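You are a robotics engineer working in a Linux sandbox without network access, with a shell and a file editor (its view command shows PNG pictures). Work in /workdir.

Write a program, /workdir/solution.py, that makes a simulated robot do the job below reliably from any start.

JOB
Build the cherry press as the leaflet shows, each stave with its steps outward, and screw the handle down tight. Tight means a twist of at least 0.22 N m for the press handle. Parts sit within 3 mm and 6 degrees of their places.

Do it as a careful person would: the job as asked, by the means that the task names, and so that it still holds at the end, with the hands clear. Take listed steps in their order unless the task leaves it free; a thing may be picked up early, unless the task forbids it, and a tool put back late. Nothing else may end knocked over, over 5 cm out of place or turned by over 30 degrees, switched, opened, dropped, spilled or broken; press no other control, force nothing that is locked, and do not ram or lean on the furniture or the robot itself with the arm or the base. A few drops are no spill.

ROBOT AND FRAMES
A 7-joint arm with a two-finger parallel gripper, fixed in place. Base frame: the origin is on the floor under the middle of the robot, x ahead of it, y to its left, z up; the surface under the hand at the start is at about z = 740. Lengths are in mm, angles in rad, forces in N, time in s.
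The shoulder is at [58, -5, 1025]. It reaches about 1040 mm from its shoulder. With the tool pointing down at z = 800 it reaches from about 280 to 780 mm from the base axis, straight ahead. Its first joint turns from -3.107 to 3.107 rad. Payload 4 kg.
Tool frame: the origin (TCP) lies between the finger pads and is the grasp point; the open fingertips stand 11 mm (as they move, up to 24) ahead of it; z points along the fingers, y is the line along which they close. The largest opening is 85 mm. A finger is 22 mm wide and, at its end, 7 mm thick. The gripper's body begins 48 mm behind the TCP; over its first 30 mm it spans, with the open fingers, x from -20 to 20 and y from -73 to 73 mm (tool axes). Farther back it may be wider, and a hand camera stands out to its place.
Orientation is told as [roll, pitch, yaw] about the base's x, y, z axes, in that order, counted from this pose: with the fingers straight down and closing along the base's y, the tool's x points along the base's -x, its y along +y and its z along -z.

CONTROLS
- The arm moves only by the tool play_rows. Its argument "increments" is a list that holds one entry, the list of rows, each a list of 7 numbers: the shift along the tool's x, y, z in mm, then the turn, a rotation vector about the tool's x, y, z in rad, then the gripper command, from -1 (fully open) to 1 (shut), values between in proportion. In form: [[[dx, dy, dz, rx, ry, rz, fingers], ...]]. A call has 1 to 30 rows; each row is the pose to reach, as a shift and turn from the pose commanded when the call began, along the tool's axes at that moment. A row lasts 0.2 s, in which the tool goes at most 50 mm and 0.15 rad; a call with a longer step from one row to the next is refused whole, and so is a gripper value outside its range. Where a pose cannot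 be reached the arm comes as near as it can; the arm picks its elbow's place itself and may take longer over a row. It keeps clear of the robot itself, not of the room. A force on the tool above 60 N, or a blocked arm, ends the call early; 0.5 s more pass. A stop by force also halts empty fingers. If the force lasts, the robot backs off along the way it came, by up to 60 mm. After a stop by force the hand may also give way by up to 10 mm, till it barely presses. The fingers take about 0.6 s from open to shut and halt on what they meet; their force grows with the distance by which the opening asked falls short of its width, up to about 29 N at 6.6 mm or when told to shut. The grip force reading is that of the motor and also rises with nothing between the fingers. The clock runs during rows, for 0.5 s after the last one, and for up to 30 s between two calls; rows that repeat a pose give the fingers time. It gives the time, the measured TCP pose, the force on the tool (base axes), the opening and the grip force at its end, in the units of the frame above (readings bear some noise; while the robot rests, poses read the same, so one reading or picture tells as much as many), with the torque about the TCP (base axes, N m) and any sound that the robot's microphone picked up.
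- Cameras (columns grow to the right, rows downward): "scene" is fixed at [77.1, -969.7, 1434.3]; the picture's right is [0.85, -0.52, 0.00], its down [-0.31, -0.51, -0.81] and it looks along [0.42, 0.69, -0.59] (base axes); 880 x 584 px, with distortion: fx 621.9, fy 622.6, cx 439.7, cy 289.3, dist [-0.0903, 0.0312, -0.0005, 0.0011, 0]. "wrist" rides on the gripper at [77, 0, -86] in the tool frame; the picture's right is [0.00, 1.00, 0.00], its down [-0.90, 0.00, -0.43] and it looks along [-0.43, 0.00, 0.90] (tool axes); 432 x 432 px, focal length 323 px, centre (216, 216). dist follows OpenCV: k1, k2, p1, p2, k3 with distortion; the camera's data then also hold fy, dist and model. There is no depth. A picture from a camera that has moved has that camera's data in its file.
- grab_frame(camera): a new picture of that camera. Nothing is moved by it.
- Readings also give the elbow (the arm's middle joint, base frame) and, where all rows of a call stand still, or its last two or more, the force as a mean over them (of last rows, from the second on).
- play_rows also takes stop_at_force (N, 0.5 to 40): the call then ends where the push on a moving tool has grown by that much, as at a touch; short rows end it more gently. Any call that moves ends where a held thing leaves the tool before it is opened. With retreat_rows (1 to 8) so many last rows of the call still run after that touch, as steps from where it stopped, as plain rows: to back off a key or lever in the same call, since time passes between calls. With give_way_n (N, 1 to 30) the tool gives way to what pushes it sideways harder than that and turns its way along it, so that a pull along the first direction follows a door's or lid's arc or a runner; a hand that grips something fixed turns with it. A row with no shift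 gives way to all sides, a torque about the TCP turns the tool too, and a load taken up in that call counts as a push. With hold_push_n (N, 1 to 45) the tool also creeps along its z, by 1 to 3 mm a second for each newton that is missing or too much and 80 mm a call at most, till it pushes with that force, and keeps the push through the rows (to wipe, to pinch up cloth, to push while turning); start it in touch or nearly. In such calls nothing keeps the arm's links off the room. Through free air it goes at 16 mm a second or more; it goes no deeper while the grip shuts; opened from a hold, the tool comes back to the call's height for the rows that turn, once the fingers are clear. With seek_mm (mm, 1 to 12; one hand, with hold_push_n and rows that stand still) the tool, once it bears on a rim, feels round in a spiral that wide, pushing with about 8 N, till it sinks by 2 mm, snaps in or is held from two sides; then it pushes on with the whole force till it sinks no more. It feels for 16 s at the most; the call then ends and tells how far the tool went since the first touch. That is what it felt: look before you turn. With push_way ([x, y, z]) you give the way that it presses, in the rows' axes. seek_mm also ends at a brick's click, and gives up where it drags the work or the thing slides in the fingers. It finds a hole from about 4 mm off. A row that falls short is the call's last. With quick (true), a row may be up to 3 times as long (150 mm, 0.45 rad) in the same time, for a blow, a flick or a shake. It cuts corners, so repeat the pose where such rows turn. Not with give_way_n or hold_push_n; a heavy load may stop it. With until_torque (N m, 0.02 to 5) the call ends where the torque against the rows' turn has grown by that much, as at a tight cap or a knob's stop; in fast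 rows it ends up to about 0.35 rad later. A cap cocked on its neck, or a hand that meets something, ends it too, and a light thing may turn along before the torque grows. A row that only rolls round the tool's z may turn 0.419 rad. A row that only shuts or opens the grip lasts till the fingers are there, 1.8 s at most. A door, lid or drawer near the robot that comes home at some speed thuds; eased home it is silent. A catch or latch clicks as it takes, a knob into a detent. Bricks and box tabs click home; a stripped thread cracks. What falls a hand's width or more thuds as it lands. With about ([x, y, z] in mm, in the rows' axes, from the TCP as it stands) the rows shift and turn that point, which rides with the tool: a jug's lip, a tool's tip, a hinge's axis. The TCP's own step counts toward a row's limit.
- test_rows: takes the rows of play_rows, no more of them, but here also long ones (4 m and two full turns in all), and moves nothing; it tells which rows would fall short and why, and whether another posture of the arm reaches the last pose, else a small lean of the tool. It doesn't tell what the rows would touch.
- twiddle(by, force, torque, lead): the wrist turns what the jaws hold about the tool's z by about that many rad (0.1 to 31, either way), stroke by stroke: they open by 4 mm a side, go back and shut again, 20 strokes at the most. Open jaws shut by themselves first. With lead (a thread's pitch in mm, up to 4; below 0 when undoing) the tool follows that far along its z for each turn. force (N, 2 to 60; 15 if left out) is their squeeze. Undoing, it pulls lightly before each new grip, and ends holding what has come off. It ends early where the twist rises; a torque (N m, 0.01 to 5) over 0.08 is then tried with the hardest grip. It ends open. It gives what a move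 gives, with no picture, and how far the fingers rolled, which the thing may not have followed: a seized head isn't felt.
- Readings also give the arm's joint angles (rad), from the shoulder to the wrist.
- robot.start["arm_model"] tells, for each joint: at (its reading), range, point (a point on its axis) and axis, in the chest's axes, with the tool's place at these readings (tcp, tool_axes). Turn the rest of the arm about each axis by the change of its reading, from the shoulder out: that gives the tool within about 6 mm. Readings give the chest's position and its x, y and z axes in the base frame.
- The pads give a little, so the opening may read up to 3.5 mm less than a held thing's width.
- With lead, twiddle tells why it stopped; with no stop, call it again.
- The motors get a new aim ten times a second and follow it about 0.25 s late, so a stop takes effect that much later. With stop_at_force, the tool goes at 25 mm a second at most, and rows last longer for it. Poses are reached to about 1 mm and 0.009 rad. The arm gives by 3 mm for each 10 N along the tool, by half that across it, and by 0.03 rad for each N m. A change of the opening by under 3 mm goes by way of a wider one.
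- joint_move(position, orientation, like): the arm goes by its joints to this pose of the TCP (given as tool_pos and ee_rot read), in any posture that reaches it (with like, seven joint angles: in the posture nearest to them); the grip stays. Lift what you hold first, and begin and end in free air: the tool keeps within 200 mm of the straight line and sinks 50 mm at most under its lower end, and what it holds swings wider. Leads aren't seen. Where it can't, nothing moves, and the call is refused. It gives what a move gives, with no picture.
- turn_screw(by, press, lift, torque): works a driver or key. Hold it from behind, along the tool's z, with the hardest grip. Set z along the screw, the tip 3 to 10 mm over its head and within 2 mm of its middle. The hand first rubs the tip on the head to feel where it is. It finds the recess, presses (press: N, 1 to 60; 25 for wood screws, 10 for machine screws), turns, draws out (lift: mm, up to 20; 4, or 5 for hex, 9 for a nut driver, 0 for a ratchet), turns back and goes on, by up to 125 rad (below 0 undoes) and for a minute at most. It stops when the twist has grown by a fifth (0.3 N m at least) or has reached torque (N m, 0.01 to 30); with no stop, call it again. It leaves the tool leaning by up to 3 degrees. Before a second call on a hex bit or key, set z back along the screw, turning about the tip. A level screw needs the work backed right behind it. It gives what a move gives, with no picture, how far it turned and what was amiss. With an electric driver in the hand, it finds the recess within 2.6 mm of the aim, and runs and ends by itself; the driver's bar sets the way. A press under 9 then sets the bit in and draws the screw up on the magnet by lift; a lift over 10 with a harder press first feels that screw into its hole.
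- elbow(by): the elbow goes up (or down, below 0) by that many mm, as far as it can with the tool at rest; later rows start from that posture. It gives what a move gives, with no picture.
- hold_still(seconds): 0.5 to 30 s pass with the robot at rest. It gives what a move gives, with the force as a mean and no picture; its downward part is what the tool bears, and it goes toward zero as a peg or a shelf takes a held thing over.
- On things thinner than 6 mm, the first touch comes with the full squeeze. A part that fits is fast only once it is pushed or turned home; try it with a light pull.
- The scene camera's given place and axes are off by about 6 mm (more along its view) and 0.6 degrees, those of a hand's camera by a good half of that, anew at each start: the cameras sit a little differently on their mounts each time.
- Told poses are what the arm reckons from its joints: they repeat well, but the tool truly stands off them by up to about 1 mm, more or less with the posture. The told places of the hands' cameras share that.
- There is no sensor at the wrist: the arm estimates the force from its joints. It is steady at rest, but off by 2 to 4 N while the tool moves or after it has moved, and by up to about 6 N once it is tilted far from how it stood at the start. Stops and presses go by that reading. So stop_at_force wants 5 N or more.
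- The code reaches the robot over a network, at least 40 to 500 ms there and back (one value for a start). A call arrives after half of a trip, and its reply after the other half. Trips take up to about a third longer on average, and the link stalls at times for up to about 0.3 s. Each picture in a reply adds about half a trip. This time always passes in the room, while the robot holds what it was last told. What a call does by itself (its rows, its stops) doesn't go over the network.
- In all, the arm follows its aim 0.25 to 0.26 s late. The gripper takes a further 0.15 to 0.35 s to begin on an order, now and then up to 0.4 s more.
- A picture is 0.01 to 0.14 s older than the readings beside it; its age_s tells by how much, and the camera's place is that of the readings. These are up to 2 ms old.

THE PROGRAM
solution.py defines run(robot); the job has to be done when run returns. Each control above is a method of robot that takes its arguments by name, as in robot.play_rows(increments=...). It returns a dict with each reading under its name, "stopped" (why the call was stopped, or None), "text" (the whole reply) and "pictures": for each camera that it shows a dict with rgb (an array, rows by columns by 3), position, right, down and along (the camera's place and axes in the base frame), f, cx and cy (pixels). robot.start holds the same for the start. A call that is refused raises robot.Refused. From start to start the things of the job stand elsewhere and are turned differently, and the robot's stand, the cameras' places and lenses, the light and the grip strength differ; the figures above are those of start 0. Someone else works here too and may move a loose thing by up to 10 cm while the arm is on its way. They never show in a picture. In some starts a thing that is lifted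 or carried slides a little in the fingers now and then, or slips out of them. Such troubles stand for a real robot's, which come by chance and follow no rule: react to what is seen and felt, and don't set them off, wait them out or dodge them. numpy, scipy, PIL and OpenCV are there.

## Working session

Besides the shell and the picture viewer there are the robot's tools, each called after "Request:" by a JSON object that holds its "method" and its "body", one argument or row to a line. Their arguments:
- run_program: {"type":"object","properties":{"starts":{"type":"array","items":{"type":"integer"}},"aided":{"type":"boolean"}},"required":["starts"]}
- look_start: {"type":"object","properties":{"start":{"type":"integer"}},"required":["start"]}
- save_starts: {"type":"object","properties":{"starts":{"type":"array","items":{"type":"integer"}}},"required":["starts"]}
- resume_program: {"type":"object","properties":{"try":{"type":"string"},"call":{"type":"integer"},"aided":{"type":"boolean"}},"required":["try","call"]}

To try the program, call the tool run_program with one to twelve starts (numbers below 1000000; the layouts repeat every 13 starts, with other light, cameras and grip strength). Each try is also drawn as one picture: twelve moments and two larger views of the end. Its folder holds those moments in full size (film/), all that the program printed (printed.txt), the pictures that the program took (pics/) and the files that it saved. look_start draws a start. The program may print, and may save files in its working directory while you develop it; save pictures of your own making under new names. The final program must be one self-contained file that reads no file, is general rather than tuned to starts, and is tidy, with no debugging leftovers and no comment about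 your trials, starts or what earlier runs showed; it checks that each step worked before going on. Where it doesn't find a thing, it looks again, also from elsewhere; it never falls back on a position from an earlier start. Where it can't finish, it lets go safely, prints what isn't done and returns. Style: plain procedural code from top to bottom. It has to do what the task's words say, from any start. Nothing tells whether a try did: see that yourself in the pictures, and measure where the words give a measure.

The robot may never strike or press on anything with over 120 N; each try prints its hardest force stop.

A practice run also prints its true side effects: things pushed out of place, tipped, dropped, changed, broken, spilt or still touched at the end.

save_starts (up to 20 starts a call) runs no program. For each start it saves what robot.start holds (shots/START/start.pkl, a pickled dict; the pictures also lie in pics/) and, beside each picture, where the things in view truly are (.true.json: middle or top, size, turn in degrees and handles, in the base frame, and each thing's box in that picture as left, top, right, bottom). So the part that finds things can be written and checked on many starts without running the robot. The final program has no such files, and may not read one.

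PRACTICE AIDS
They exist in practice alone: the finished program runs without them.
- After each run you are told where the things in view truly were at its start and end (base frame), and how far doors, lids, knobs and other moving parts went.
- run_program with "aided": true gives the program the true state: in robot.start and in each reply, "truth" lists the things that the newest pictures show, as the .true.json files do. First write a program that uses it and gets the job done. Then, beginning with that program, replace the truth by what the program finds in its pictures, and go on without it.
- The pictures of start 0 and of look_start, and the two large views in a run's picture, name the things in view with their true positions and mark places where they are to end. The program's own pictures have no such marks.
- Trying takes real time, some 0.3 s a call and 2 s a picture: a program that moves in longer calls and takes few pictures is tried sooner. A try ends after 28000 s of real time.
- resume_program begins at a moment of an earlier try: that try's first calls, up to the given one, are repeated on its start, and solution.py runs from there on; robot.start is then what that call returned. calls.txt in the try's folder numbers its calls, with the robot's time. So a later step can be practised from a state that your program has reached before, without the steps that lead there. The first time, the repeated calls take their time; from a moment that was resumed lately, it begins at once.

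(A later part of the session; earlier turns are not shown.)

```bash
cd /workdir && ls -la . src dev runs && wc -l src/*.py && cat src/10_geometry.py src/20_models.py
```

```text
.:
total 80
drwxr-xr-x  9 agent agent  4096 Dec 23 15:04 .
drwxr-xr-x 22 root  root   4096 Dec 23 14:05 ..
drwxr-xr-x  2 agent agent  4096 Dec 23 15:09 dev
drwxr-xr-x  2 agent agent  4096 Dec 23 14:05 pics
drwxr-xr-x  6 agent agent  4096 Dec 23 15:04 runs
drwxr-xr-x 23 agent agent  4096 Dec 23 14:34 shots
-rw-r--r--  1 agent agent 37121 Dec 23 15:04 solution.py
drwxr-xr-x  2 agent agent  4096 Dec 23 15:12 src
drwxr-xr-x  3 agent agent  4096 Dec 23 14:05 start0
drwxr-xr-x  2 agent agent  4096 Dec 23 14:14 v

dev:
total 64
drwxr-xr-x 2 agent agent 4096 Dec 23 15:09 .
drwxr-xr-x 9 agent agent 4096 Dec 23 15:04 ..
-rw-r--r-- 1 agent agent 2067 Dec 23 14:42 P.json
-rw-r--r-- 1 agent agent 3825 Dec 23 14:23 base0.py
-rw-r--r-- 1 agent agent 2204 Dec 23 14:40 cal.pkl
-rw-r--r-- 1 agent agent  708 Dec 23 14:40 cal.py
-rw-r--r-- 1 agent agent 1030 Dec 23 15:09 det.py
-rw-r--r-- 1 agent agent 1657 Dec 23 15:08 draw.py
-rw-r--r-- 1 agent agent  260 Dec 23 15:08 lib.py
-rw-r--r-- 1 agent agent  334 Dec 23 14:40 lib0.py
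-rwxr-xr-x 1 agent agent  171 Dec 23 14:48 mk.sh
-rw-r--r-- 1 agent agent 3523 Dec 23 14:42 shapefit.py
-rw-r--r-- 1 agent agent 4381 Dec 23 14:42 shapes_p.py
-rw-r--r-- 1 agent agent  442 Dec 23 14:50 t_survey.py
-rw-r--r-- 1 agent agent  791 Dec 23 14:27 util.py

runs:
total 24
drwxr-xr-x 6 agent agent 4096 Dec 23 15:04 .
drwxr-xr-x 9 agent agent 4096 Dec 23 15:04 ..
drwxr-xr-x 4 agent agent 4096 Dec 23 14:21 002_start0
drwxr-xr-x 4 agent agent 4096 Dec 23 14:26 003_start0
drwxr-xr-x 4 agent agent 4096 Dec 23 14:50 005_start13
drwxr-xr-x 4 agent agent 4096 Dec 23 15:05 006_start13

src:
total 84
drwxr-xr-x 2 agent agent  4096 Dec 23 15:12 .
drwxr-xr-x 9 agent agent  4096 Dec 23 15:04 ..
-rw-r--r-- 1 agent agent  2347 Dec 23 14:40 10_geometry.py
-rw-r--r-- 1 agent agent 10287 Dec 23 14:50 20_models.py
-rw-r--r-- 1 agent agent 10084 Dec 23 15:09 30_fitting.py
-rw-r--r-- 1 agent agent  4040 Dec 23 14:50 40_arm.py
-rw-r--r-- 1 agent agent  7918 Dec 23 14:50 50_paths.py
-rw-r--r-- 1 agent agent 15356 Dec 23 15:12 60_finding.py
-rw-r--r-- 1 agent agent  4540 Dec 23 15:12 65_knowing.py
-rw-r--r-- 1 agent agent 10857 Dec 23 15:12 70_grasps.py
   96 src/10_geometry.py
  229 src/20_models.py
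  199 src/30_fitting.py
  103 src/40_arm.py
  182 src/50_paths.py
  270 src/60_finding.py
  116 src/65_knowing.py
  215 src/70_grasps.py
 1410 total
"""Builds the cherry press as its leaflet shows and screws the handle down tight.

Every part is found by fitting a solid model of it to the edges in the hand camera's pictures.
Grasps and paths are searched for with a model of the arm and hand. A stave is picked up by its
width, stood in the rack, taken again by its top and pushed into the pan. Parts that lie badly are
first laid down at a better place. Poses are 4 x 4 matrices, lengths mm, angles rad.
"""
import functools
import itertools

import cv2
import numpy as np
from scipy import ndimage
from scipy.spatial import ConvexHull, cKDTree
from scipy.spatial.transform import Rotation

PI = np.pi
DEG = PI / 180
TABLE = 740.0

S = {}  # what is known of the robot and the table right now


# ---------------------------------------------------------------- poses

def shift(x=0.0, y=0.0, z=0.0):
    T = np.eye(4)
    T[:3, 3] = x, y, z
    return T


def turn(x=0.0, y=0.0, z=0.0):
    """The pose that turns by this rotation vector."""
    T = np.eye(4)
    T[:3, :3] = cv2.Rodrigues(np.array([x, y, z], float))[0]
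    return T


def frame(x, y, z, origin=(0, 0, 0)):
    T = np.eye(4)
    T[:3] = np.array([x, y, z, origin], float).T
    return T


def inverse(T):
    M = np.eye(4)
    M[:3, :3] = T[:3, :3].T
    M[:3, 3] = -T[:3, 3] @ T[:3, :3]
    return M


def apply(T, points):
    return np.asarray(points) @ T[:3, :3].T + T[:3, 3]


def length(v):
    return np.linalg.norm(v, axis=-1)


def unit(v):
    return np.asarray(v) / np.maximum(length(v), 1e-9)[..., None]


def wrap(angle):
    return (angle + PI) % (2 * PI) - PI


def rotation_vector(T):
    return Rotation.from_matrix(T[:3, :3]).as_rotvec()


def heading(v):
    return np.arctan2(v[1], v[0])


def tilt_of(T):
    return np.arccos(np.clip(T[2, 2], -1, 1))


def difference(A, B):
    """Distance and angle between two poses."""
    cosine = (np.sum(A[:3, :3] * B[:3, :3]) - 1) / 2
    return length(A[:3, 3] - B[:3, 3]), np.arccos(np.clip(cosine, -1, 1))


def between(A, B, count):
    """So many even steps from A to B, without A."""
    D = inverse(A) @ B
    w = rotation_vector(D)
    return [A @ shift(*D[:3, 3] * k / count) @ turn(*w * k / count) for k in range(1, count + 1)]


def about(point, T):
    """The turn T, taken about a point."""
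    return shift(*point) @ T @ shift(*-np.asarray(point))


# ---------------------------------------------------------------- solid models

GREEN, OAK, WALNUT, RED = (130, 150, 118), (152, 106, 60), (88, 58, 48), (128, 40, 38)
PALE, BLACK, STEEL, BRASS = (172, 165, 155), (45, 46, 44), (135, 138, 135), (175, 140, 50)
LIGHT_RED = (165, 70, 65)
BASKET = 48.0  # from the spindle's axis to the back of a stave
SPINDLE_TOP = 208.0
RACK_SLOTS = list(itertools.product((-55, 55), (-75, -25, 25, 75)))


def box(x0, x1, y0, y1, z0, z1):
    return np.array(list(itertools.product((x0, x1), (y0, y1), (z0, z1))), float)


def lathe(profile, sides=32):
    """Corners of a round body with this (radius, height) outline."""
    a = np.arange(sides) * 2 * PI / sides
    return np.vstack([np.c_[r * np.cos(a), r * np.sin(a), np.full(sides, z)] for r, z in profile])


def cylinder(radius, z0, z1, sides=32):
    return lathe([(radius, z0), (radius, z1)], sides)


def piece(colour, solid, *holes):
    return colour, [solid, *holes]


def stave_section(thickness, z):
    x = np.linspace(-17, 17, 7)
    front = np.sqrt((BASKET + thickness) ** 2 - x ** 2) - BASKET
    return np.c_[np.r_[x, -17, 17], np.r_[front, 0, 0], np.full(9, z)]


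def stave_shape():
    """x runs across it, y from its flat back to its steps, z from the tenon's tip to its top."""
    tenon = np.vstack([box(-12, 12, 4, 14, 3, 11), box(-10, 10, 6, 12, 0, 5)])
    levels = [[(18, 11), (18, 31)], [(14, 31), (14, 76)], [(10, 76), (10, 102.5), (7.5, 107)]]
    return [piece(OAK, tenon)] + [piece(OAK, np.vstack([stave_section(*s) for s in level])) for level in levels]


def pan_shape():
    """The origin is on the table under the spindle; the spout points along -y."""
    gutter = box(-10.6, 10.6, -121, -80, 50, 67)
    pieces = [piece(RED, lathe([(89.2, 43), (94, 66)], 48), lathe([(85.6, 52), (89, 66)], 48), gutter),
              piece(RED, box(-14, 14, -121, -86, 45.5, 64), gutter),
              piece(STEEL, lathe([(5.9, 52), (5.9, 205), (4.4, SPINDLE_TOP)], 20))]
    for k in range(8):
        T = turn(z=k * PI / 4) @ shift(y=57)
        pieces.append(piece(LIGHT_RED, apply(T, box(-16.1, 16.1, -8.8, 8.8, 52, 61.6)),
                            apply(T, box(-12.5, 12.5, -5.55, 5.55, 52, 61.6))))
    for k in (1, 3, 5, 7):
        T = turn(z=k * PI / 4)
        pieces.append(piece(BLACK, apply(T @ shift(y=98), cylinder(14.5, 0, 5, 16))))
        pieces.append(piece(RED, apply(T, np.vstack([box(-8, 8, 89, 106, 4, 5), box(-8, 8, 66, 85, 43, 44)]))))
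    return pieces


def rack_shape():
    slots = [box(-12.7, 12.7, -5.7, 5.7, 6, 17.8) + (x, y, 0) for x, y in RACK_SLOTS]
    return [piece(PALE, box(-85, 85, -105, 105, 0, 17.8), *slots)]


def hoop_shape(colour, radius):
    lugs = [piece(colour, box(radius - 1, radius + 24, -3.4, 3.4, 0, 15.6) * (side, 1, 1)) for side in (-1, 1)]
    return [piece(colour, cylinder(radius, 0, 16, 64), cylinder(radius - 3.3, 0, 16, 64))] + lugs


def plunger_shape():
    return [piece(OAK, cylinder(46, 0, 16, 48), cylinder(6.5, 0, 16, 20)),
            piece(OAK, cylinder(19, 16, 100), cylinder(6.5, 16, 100, 20))]


def handle_shape():
    bar = shift(z=24.3) @ turn(y=PI / 2)
    ball = lathe([(8 * np.sin(a), 8 * np.cos(a)) for a in np.linspace(0.2, PI - 0.2, 9)], 18)
    pieces = [piece(RED, cylinder(15, 0, 32), cylinder(6.2, 0, 32, 20))]
    for side in (-1, 1):
        pieces.append(piece(RED, apply(bar, cylinder(4.8, side * 14, side * 50, 18))))
        pieces.append(piece(RED, ball + (side * 56, 0, 24.3)))
    return pieces


SHAPES = {"stave": stave_shape, "pan": pan_shape, "rack": rack_shape, "plunger": plunger_shape,
          "handle": handle_shape,
          "wide hoop": lambda: hoop_shape(BLACK, 66.5),
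          "narrow hoop": lambda: hoop_shape(STEEL, 62.5),
          "block": lambda: [piece(WALNUT, box(-42, 42, -18, 18, 0, 16), cylinder(7, 0, 16, 20))],
          "collar": lambda: [piece(BRASS, cylinder(17, 0, 12), cylinder(7.5, 0, 12, 20))]}
SHINY = ("narrow hoop", "collar")


def fingertip(opening):
    """How far the fingertips stand ahead of the TCP."""
    return np.sqrt(57.5 ** 2 - (opening / 2 - 5.5) ** 2) - 33


def finger_bodies(opening):
    """Pad, finger and links on the tool's +y side."""
    half, tip = opening / 2, fingertip(opening)
    swing = 0.8 * (1 - opening / 85) - 0.13
    y, z = 30.6 + 31.8 * np.cos(swing), -83.5 + 31.8 * np.sin(swing)
    knuckle = np.vstack([box(-1, 1, half + 2, half + 14, tip - 50, tip - 38),
                         box(-1, 1, half + 20, half + 31, tip - 56, tip - 46)])
    return [box(-11, 11, half, half + 7.5, tip - 37.5, tip),
            np.vstack([box(-8, 8, half + 5, half + 11, tip - 40, tip - 18), knuckle * (14, 1, 1)]),
            np.vstack([knuckle * (20, 1, 1), box(-20, 20, 8, 36, -88, -74), box(-19, 19, y - 9, y + 11, z - 9, z + 9)])]


def finger_shape(opening):
    """Both fingers, a little too large, for telling what they hide."""
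    return [piece(BLACK, (body[:, None] + box(-1, 1, -0.6, 1, -1, 1)).reshape(-1, 3) * (1, side, 1))
            for body in finger_bodies(opening) for side in (-1, 1)]


def hand_shape(opening):
    """The fingers on the +y side, and the palm, wrist and cameras with some room around them."""
    rest = [box(-22, 22, -44, 44, -95, -63), lathe([(40, -84), (50, -105), (52, -330)], 12),
            np.vstack([box(56, 108, -20, 20, -120, -74), box(35, 70, -20, 20, -150, -120)]),
            box(30, 88, -54, 54, -182, -128), box(-64, -30, -24, 24, -142, -82)]
    return [piece(BLACK, body) for body in finger_bodies(opening) + rest]


def convex(points):
    """Planes of a convex body, and its edges with the normals of the faces on both sides."""
    hull = ConvexHull(points)
    planes, face = np.unique(hull.equations.round(5) + 0.0, axis=0, return_inverse=True)
    edges = []
    for i, (corners, neighbours) in enumerate(zip(hull.simplices, hull.neighbors)):
        for k, j in enumerate(neighbours):
            if face[i] < face[j]:
                edges.append([points[corners[k - 1]], points[corners[k - 2]],
                              planes[face[i], :3], planes[face[j], :3]])
    return planes, np.array(edges)


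def build(pieces, spacing=2.5):
    """A model: convex bodies with convex holes, and points along all of their edges."""
    planes, solids, holes, colours, edges, corners = [], [], [], [], [], []
    for colour, bodies in pieces:
        solids.append(len(planes))
        colours.append(colour)
        corners.append(bodies[0])
        for k, body in enumerate(bodies):
            faces, lines = convex(body)
            if k:
                holes.append((solids[-1], len(planes)))
                faces[:, 3] -= 0.02
                lines = lines[np.sum(lines[:, 2] * lines[:, 3], 1) < 0.92]
                lines[:, 3] = -lines[:, 2]
            planes.append(faces)
            edges.extend(lines)
    marks = []
    for a, b, left, right in edges:
        count = max(1, round(length(b - a) / spacing))
        marks += [[*a + (b - a) * (k + 0.5) / count, *(b - a) / count, *left, *right] for k in range(count)]
    marks, every = np.array(marks), np.vstack(corners)
    middle = (every.min(0) + every.max(0)) / 2
    return dict(planes=np.vstack(planes).astype(np.float32), first=np.cumsum([0] + [len(p) for p in planes[:-1]]),
                solids=np.array(solids), holes=holes, colours=np.array(colours, float), corners=corners,
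                marks=marks[:, :3], along=marks[:, 3:6], left=marks[:, 6:9], right=marks[:, 9:],
                hull=every[ConvexHull(every).vertices], middle=middle, radius=length(every - middle).max())


@functools.cache
def model_of(kind):
    return build(SHAPES[kind](), 4.0 if kind in ("pan", "rack") else 2.5)


@functools.cache
def finger_model(opening):
    return build(finger_shape(opening), 50.0)


@functools.cache
def hand_model(opening):
    return build(hand_shape(opening), 50.0)


@functools.cache
def skin_of(kind):
    """Points all over a part's surface."""
    model = model_of(kind)
    low, high = model["hull"].min(0), model["hull"].max(0)
    step = 6.0 if kind in ("pan", "rack") else 4.0
    grid = np.stack(np.meshgrid(*[np.linspace(a, b, int((b - a) / step) + 2) for a, b in zip(low, high)]), -1)
    points = np.vstack([grid.reshape(-1, 3), model["marks"]])
    depth = np.concatenate([distance_to(model, part) for part in np.array_split(points, 20)])
    points = points[(depth < 0.1) & (depth > -0.6 * step)]
    return points[np.unique((points / (step / 2)).round(), axis=0, return_index=True)[1]]


def thing(kind, pose):
    return dict(kind=kind, pose=pose, model=model_of(kind))


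def middle_of(item):
    return apply(item["pose"], item["model"]["middle"])


def cast(item, origin, rays):
    """For rays from one origin: the multiple of each at which it meets the thing, the normal and the colour there."""
    model, T = item["model"], item["pose"]
    normals = model["planes"][:, :3]
    slope = normals @ (rays @ T[:3, :3]).astype(np.float32).T
    slope[np.abs(slope) < 1e-7] = 1e-7
    at = (-(normals @ apply(inverse(T), origin) + model["planes"][:, 3])).astype(np.float32)[:, None] / slope
    falling = slope < 0
    enter = np.array([part.max(0) for part in np.split(np.where(falling, at, -np.inf), model["first"][1:])])
    leave = np.array([part.min(0) for part in np.split(np.where(falling, np.inf, at), model["first"][1:])])
    for solid, hole in model["holes"]:
        inside = (enter[hole] <= enter[solid]) & (enter[solid] < leave[hole])
        enter[solid, inside] = leave[hole, inside]
    enter = np.where((enter < leave) & (enter > 0), enter, np.inf)[model["solids"]]
    reach = enter.min(0)
    face = (at == reach).argmax(0)
    facing = -np.sign(slope[face, np.arange(len(rays))])
    return reach, (normals[face] * facing[:, None]) @ T[:3, :3].T, model["colours"][enter.argmin(0)]


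def distance_to(model, points):
    """Distance of points from a model's surface, below zero inside; too small off its corners."""
    heights = model["planes"][:, :3] @ np.asarray(points, np.float32).T + model["planes"][:, 3:]
    body = np.array([part.max(0) for part in np.split(heights, model["first"][1:])])
    for solid, hole in model["holes"]:
        body[solid] = np.maximum(body[solid], -body[hole])
    return body[model["solids"]].min(0)
```

```bash
cd /workdir && cat src/30_fitting.py src/40_arm.py
```

```text
# ---------------------------------------------------------------- fitting models to pictures

TOLD_MOUNT = frame((0, 1, 0), (-0.9026, 0, -0.4305), (-0.4305, 0, 0.9026), (76.6, 0, -86.1))
OPPONENT = np.array([[0.33, 0.33, 0.33], [1, -1, 0], [0.3, 0.3, -0.6]], np.float32)


def make_view(picture, opening=None):
    """A picture, its colours balanced on the table top. With an opening, it is the hand camera's."""
    rgb = picture["rgb"].astype(np.float32)
    few = rgb[::4, ::4].reshape(-1, 3)
    r, g, b = few.T
    green = few[(g * g > 1.22 * r * b) & (g > 0.92 * r) & (b > 0.58 * g) & (g > 60)]
    key = "scene gain" if opening is None else "hand gain"
    if len(green) > 400:
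        S[key] = np.array(GREEN, np.float32) / np.median(green, axis=0)
    rgb *= S.get(key, 1)
    camera = frame(picture["right"], picture["down"], picture["along"], picture["position"])
    camera[:3, :3] = Rotation.from_matrix(camera[:3, :3]).as_matrix()
    return dict(rgb=rgb, tones=cv2.GaussianBlur(rgb @ OPPONENT.T, (0, 0), 0.6), opening=opening,
                pose=camera if opening is None else camera @ inverse(TOLD_MOUNT), dist=picture.get("dist"),
                focal=np.array([picture["f"], picture.get("fy", picture["f"])]),
                centre=np.array([picture["cx"], picture["cy"]]) - 0.5)


def camera_of(view):
    return view["pose"] @ S["scene mount" if view["opening"] is None else "mount"]


def project(view, points):
    """Pixels of points, and whether they are in the picture."""
    local = apply(inverse(camera_of(view)), points)
    xy = local[..., :2] / np.maximum(local[..., 2:], 1.0)
    square = np.sum(xy ** 2, -1, keepdims=True)
    if view["dist"] is not None:
        k1, k2, p1, p2, k3 = view["dist"]
        radial = 1 + square * (k1 + square * (k2 + square * k3))
        xy = xy * (radial + 2 * (xy @ [p2, p1])[..., None]) + square * [p2, p1]
    pixels = xy * view["focal"] + view["centre"]
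    size = np.array(view["rgb"].shape[1::-1])
    return pixels, (local[..., 2] > 20) & (square[..., 0] < 2) & np.all((pixels > 2) & (pixels < size - 3), -1)


def sample(image, pixels):
    """An image's values at a two-dimensional array of pixels."""
    return cv2.remap(image, np.clip(pixels, -9, 2000).astype(np.float32), None, cv2.INTER_LINEAR,
                     borderMode=cv2.BORDER_REPLICATE)


def fingers_in(view):
    if view["opening"] is None:
        return []
    return [dict(kind="hand", pose=view["pose"], model=finger_model(round(view["opening"])))]


def trace(items, origin, rays):
    """What rays meet first: how far along, which of the things (-1 for none), and the colour to be expected."""
    reach, owner = np.full(len(rays), np.inf), np.full(len(rays), -1)
    colour = np.tile(np.array(GREEN) * 0.85, (len(rays), 1))
    ways = unit(rays)
    for k, item in enumerate(items):
        toward = middle_of(item) - origin
        near = np.flatnonzero(toward @ toward - (ways @ toward) ** 2 < item["model"]["radius"] ** 2)
        if len(near):
            at, normal, paint = cast(item, origin, rays[near])
            closer = at < reach[near]
            near = near[closer]
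            reach[near], owner[near] = at[closer], k
            colour[near] = paint[closer] * np.clip(0.45 + 0.55 * normal[closer, 2:], 0.25, 1)
    return reach, owner, colour


def visible_edges(item, view, others):
    """The edge points of a thing that should show in a view, with the change of tone across each."""
    model, T, camera = item["model"], item["pose"], camera_of(view)
    eye = camera[:3, 3]
    sight = apply(inverse(T), eye) - model["marks"]
    left, right = np.sum(sight * model["left"], 1) > 0, np.sum(sight * model["right"], 1) > 0
    sharp = np.sum(model["left"] * model["right"], 1) < 0.92
    points = apply(T, model["marks"])
    index = np.flatnonzero(((left != right) | (sharp & left)) & project(view, points)[1])
    if len(index) < 4:
        return None
    rays = points[index] - eye
    depth = rays @ camera[:3, 2]
    aside = unit(np.cross(rays, model["along"][index] @ T[:3, :3].T)) * (depth / view["focal"][0])[:, None]
    items = [item] + [other for other in others if other is not item] + fingers_in(view)
    reach, owner, colour = (np.split(a, 3) for a in trace(items, eye, np.vstack([rays, rays + aside, rays - aside])))
    change = (colour[1] - colour[2]) @ OPPONENT.T
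    keep = (reach[0] > 1 - 0.8 / depth) & (length(change) > 9) & ((owner[1] == 0) | (owner[2] == 0))
    for k in (1, 2):
        keep &= (owner[k] == 0) | (reach[k] > 1 - 1.5 / depth)
    if keep.sum() < 4:
        return None
    return dict(index=index[keep], change=change[keep], outline=(owner[1] != owner[2])[keep])


def match_edges(item, view, edges, span):
    """Looks across each edge point, so many pixels far, for the like edge in the picture."""
    model, T = item["model"], item["pose"]
    points = apply(T, model["marks"][edges["index"]])
    pixels = project(view, points)[0]
    along = project(view, points + model["along"][edges["index"]] @ T[:3, :3].T)[0] - pixels
    tangent = unit(along)
    normal = np.c_[-tangent[:, 1], tangent[:, 0]]
    step = 0.5 if span < 5 else 1.0
    offsets = np.arange(-np.ceil(span / step) - 2, np.ceil(span / step) + 3) * step
    line = pixels[:, None] + offsets[:, None] * normal[:, None]
    tones = sum(sample(view["tones"], line + k * tangent[:, None]) for k in (-1.3, 0, 1.3)) / 3
    slope = (tones[:, 2:] - tones[:, :-2]) / (2 * step) * (140 / (tones[:, 1:-1, :1] + 40))
    if item["kind"] in SHINY:
        strength = length(slope)
    else:
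        strength = np.maximum(np.einsum("nkc,nc->nk", slope, unit(edges["change"])), 0.15 * length(slope))
    before, here, after = strength[:, :-2], strength[:, 1:-1], strength[:, 2:]
    offsets = offsets[2:-2]
    merit = np.where((here >= before) & (here > after), here * np.exp(-0.7 * (offsets / span) ** 2), 0)
    best = np.arange(len(points)), merit.argmax(1)
    bend = np.minimum(before[best] + after[best] - 2 * here[best], -1e-6)
    miss = offsets[best[1]] + step * np.clip(0.5 * (before[best] - after[best]) / bend, -0.5, 0.5)
    wanted = np.clip(0.12 * length(edges["change"]), 3, 7)
    found = np.clip((here[best] - 1.2) / wanted, 0, 1) * (merit[best] > 0)
    weight = np.minimum(length(along), 6) / 4 * np.clip(length(edges["change"]) / 35, 0, 1)
    return dict(points=points, pixels=pixels, normal=normal, miss=miss, found=found, weight=weight)


def edge_equations(item, view, match, span):
    """Weighted linear equations for a small move of the thing (base axes) and of the camera (its own axes)."""
    camera = camera_of(view)
    local = apply(inverse(camera), match["points"])
    pull = match["normal"] * view["focal"] / local[:, 2:]
    pull = np.c_[pull, -np.sum(pull * local[:, :2], 1) / local[:, 2]]
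    world = pull @ camera[:3, :3].T
    rows = np.c_[world, np.cross(match["points"] - middle_of(item), world), -pull, -np.cross(local, pull)]
    scale = max(0.5, span / 3)
    weight = match["weight"] * match["found"] / (1 + (match["miss"] / scale) ** 2) ** 2 / scale ** 2
    return rows.T @ (rows * weight[:, None]), rows.T @ (weight * match["miss"])


def table_equations(item):
    """Equations that keep a thing from sinking into the table."""
    points = apply(item["pose"], item["model"]["hull"])
    points = points[points[:, 2] < TABLE - 0.3]
    rows = np.c_[points * 0 + [0, 0, 1], np.cross(points - middle_of(item), [0, 0, 1])]
    weight = 30 / max(1, len(points))
    return weight * rows.T @ rows, weight * rows.T @ (TABLE - 0.3 - points[:, 2])


def leeway(shifts, turns, axes=None):
    """How firmly a pose is believed: from the likely errors along and about some axes (else the base's)."""
    R = np.kron(np.eye(2), np.eye(3) if axes is None else axes[:3, :3])
    return R @ np.diag(1 / np.r_[shifts, turns] ** 2) @ R.T


FLAT = leeway((30, 30, 0.05), (1e-4, 1e-4, 0.5))
FREE = leeway((15, 15, 8), (0.2, 0.2, 0.3))
FIXED = leeway((1e-3, 1e-3, 1e-3), (1e-5, 1e-5, 1e-5))


def fit(items, views, spans, firmness=FLAT, others=(), calibrate=None):
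    """Moves things, and the camera mount named by calibrate, until their edges lie on those in the views."""
    size = 6 * len(items) + 6
    prior = np.kron(np.eye(len(items) + 1), firmness)
    prior[-6:, -6:] = leeway((4, 4, 4), (0.01, 0.01, 0.01)) * (1 if calibrate else 1e12)
    moved = np.zeros(size)
    scene = list(items) + [other for other in others if all(other is not item for item in items)]
    for span in spans:
        pairs = [(k, view, visible_edges(item, view, scene)) for k, item in enumerate(items) for view in views]
        for _ in range(3):
            A, b = prior.copy(), -prior @ moved
            for k, view, edges in pairs:
                if edges is not None:
                    square, side = edge_equations(items[k], view, match_edges(items[k], view, edges, span), span)
                    own = np.r_[6 * k:6 * k + 6, size - 6:size]
                    A[np.ix_(own, own)] += square
                    b[own] += side
            for k, item in enumerate(items):
                square, side = table_equations(item)
                A[6 * k:6 * k + 6, 6 * k:6 * k + 6] += square
                b[6 * k:6 * k + 6] += side
            change = np.linalg.solve(A, b)
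            moved += change
            for item, step in zip(items, change.reshape(-1, 6)):
                item["pose"] = shift(*step[:3]) @ about(middle_of(item), turn(*step[3:])) @ item["pose"]
            if calibrate:
                S[calibrate] = S[calibrate] @ shift(*change[-6:-3]) @ turn(*change[-3:])


def support(item, views, others=()):
    """How much of a thing's edges is found in the views just where it should be, and how much should show."""
    seen = due = 0.0
    for view in views:
        edges = visible_edges(item, view, others)
        if edges is not None:
            match = match_edges(item, view, edges, 2.5)
            seen += np.sum(match["weight"] * match["found"] * np.exp(-(match["miss"] / 1.5) ** 2))
            due += match["weight"].sum()
    return seen, due


# ---------------------------------------------------------------- the arm

JOINT_LOW = np.array([-2.6, -0.9, 0.16, -2.7, 0.28, -2.97])  # joints 1, 2, 4, 5, 6, 7; joint 3 stays at zero
JOINT_HIGH = np.array([2.6, 1.75, 2.42, 2.7, 1.97, 2.97])
DOWN = frame((-1, 0, 0), (0, 1, 0), (0, 0, -1))


def learn_arm(start):
    points = np.array(start["arm_model"]["point"] + [start["arm_model"]["tcp"]]) + start["chest position"]
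    S["shoulder"] = np.r_[points[0, :2], points[1, 2]]
    S["links"] = length(points[[3, 5, 7]] - points[[1, 3, 5]])


def joints_for(T, slack=0.0):
    """The posture with the elbow up that reaches a tool pose, or None."""
    upper, fore, hand = S["links"]
    wrist = T[:3, 3] - hand * T[:3, 2] - S["shoulder"]
    cosine = (wrist @ wrist - upper ** 2 - fore ** 2) / (2 * upper * fore)
    if abs(cosine) >= 1 or np.hypot(*wrist[:2]) < 170 - 200 * slack:
        return None
    elbow, base = np.arccos(cosine), heading(wrist)
    lift = np.arctan2(np.hypot(*wrist[:2]), wrist[2]) - np.arctan2(fore * np.sin(elbow), upper + fore * cosine)
    M = (turn(z=base) @ turn(y=lift + elbow))[:3, :3].T @ T[:3, :3]
    q = np.array([base, lift, elbow, -heading(M[:, 2]), np.arccos(np.clip(M[2, 2], -1, 1)), heading(M[2])])
    return q if np.all((q > JOINT_LOW - slack) & (q < JOINT_HIGH + slack)) else None


def pose_for(q):
    """Tool pose, elbow and wrist for a posture."""
    upper, fore, hand = S["links"]
    elbow = shift(*S["shoulder"]) @ turn(z=q[0]) @ turn(y=q[1]) @ shift(z=upper)
    wrist = elbow @ turn(y=q[2]) @ shift(z=fore)
    return wrist @ turn(z=-q[3]) @ turn(y=q[4]) @ turn(z=PI - q[5]) @ shift(z=hand), elbow[:3, 3], wrist[:3, 3]


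def strain(q):
    """Grows as a posture nears the end of a joint."""
    return np.sum(np.maximum(0, 1 - np.minimum(q - JOINT_LOW, JOINT_HIGH - q) / 0.3) ** 2)


def joints_now():
    return np.delete(S["reply"]["joint angles"], 2)


def note(reply):
    T = shift(*reply["tool_pos"])
    T[:3, :3] = Rotation.from_euler("xyz", reply["ee_rot"]).as_matrix()
    S.update(reply=reply, tool=T @ DOWN, opening=reply["grip_width"])
    return reply


def play(poses, **options):
    """Takes the tool through poses, one to a row. Tells whether it got to the end unhindered."""
    for first in range(0, len(poses), 30):
        steps = [inverse(S["tool"]) @ T for T in poses[first:first + 30]]
        rows = [[*map(float, D[:3, 3]), *map(float, rotation_vector(D)), S["fingers"]] for D in steps]
        reply = note(S["robot"].play_rows(increments=[rows], **options))
        gap, angle = difference(S["tool"], poses[first + len(rows) - 1])
        if reply["stopped"] or gap > 6 or angle > 0.03:
            return False
    return True


def paced(poses, speed=1.0):
    """Rows along a fine chain of poses, starting and ending gently."""
    effort = [max(gap / 43, angle / 0.118, 1e-6) for gap, angle in map(difference, poses, poses[1:])]
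    done = np.r_[0, np.cumsum(effort)] / speed
    for count in itertools.count(1):
        steps = np.minimum(1, 0.35 * np.minimum(np.arange(count) + 1, count - np.arange(count)))
        if steps.sum() >= done[-1]:
            break
    rows = []
    for place in np.interp(np.cumsum(steps) / steps.sum() * done[-1], done, np.arange(len(poses))):
        k = min(int(place), len(poses) - 2)
        D = inverse(poses[k]) @ poses[k + 1]
        rows.append(poses[k] @ shift(*D[:3, 3] * (place - k)) @ turn(*rotation_vector(D) * (place - k)))
    return rows


def glide(T, speed=1.0, **options):
    """A straight move of the tool."""
    return play(paced([S["tool"], T], speed), **options)


def aim_fingers(opening):
    S["fingers"] = float(np.clip(1 - opening / 42.5, -1, 1))


def set_fingers(opening):
    aim_fingers(opening)
    play([S["tool"]] * 2)


def snapshot():
    view = make_view(S["robot"].grab_frame(camera="wrist")["pictures"]["wrist"], S["opening"])
    S["tool"] = view["pose"]
    return view


def scene_view():
    return make_view(S["robot"].grab_frame(camera="scene")["pictures"]["scene"])
```

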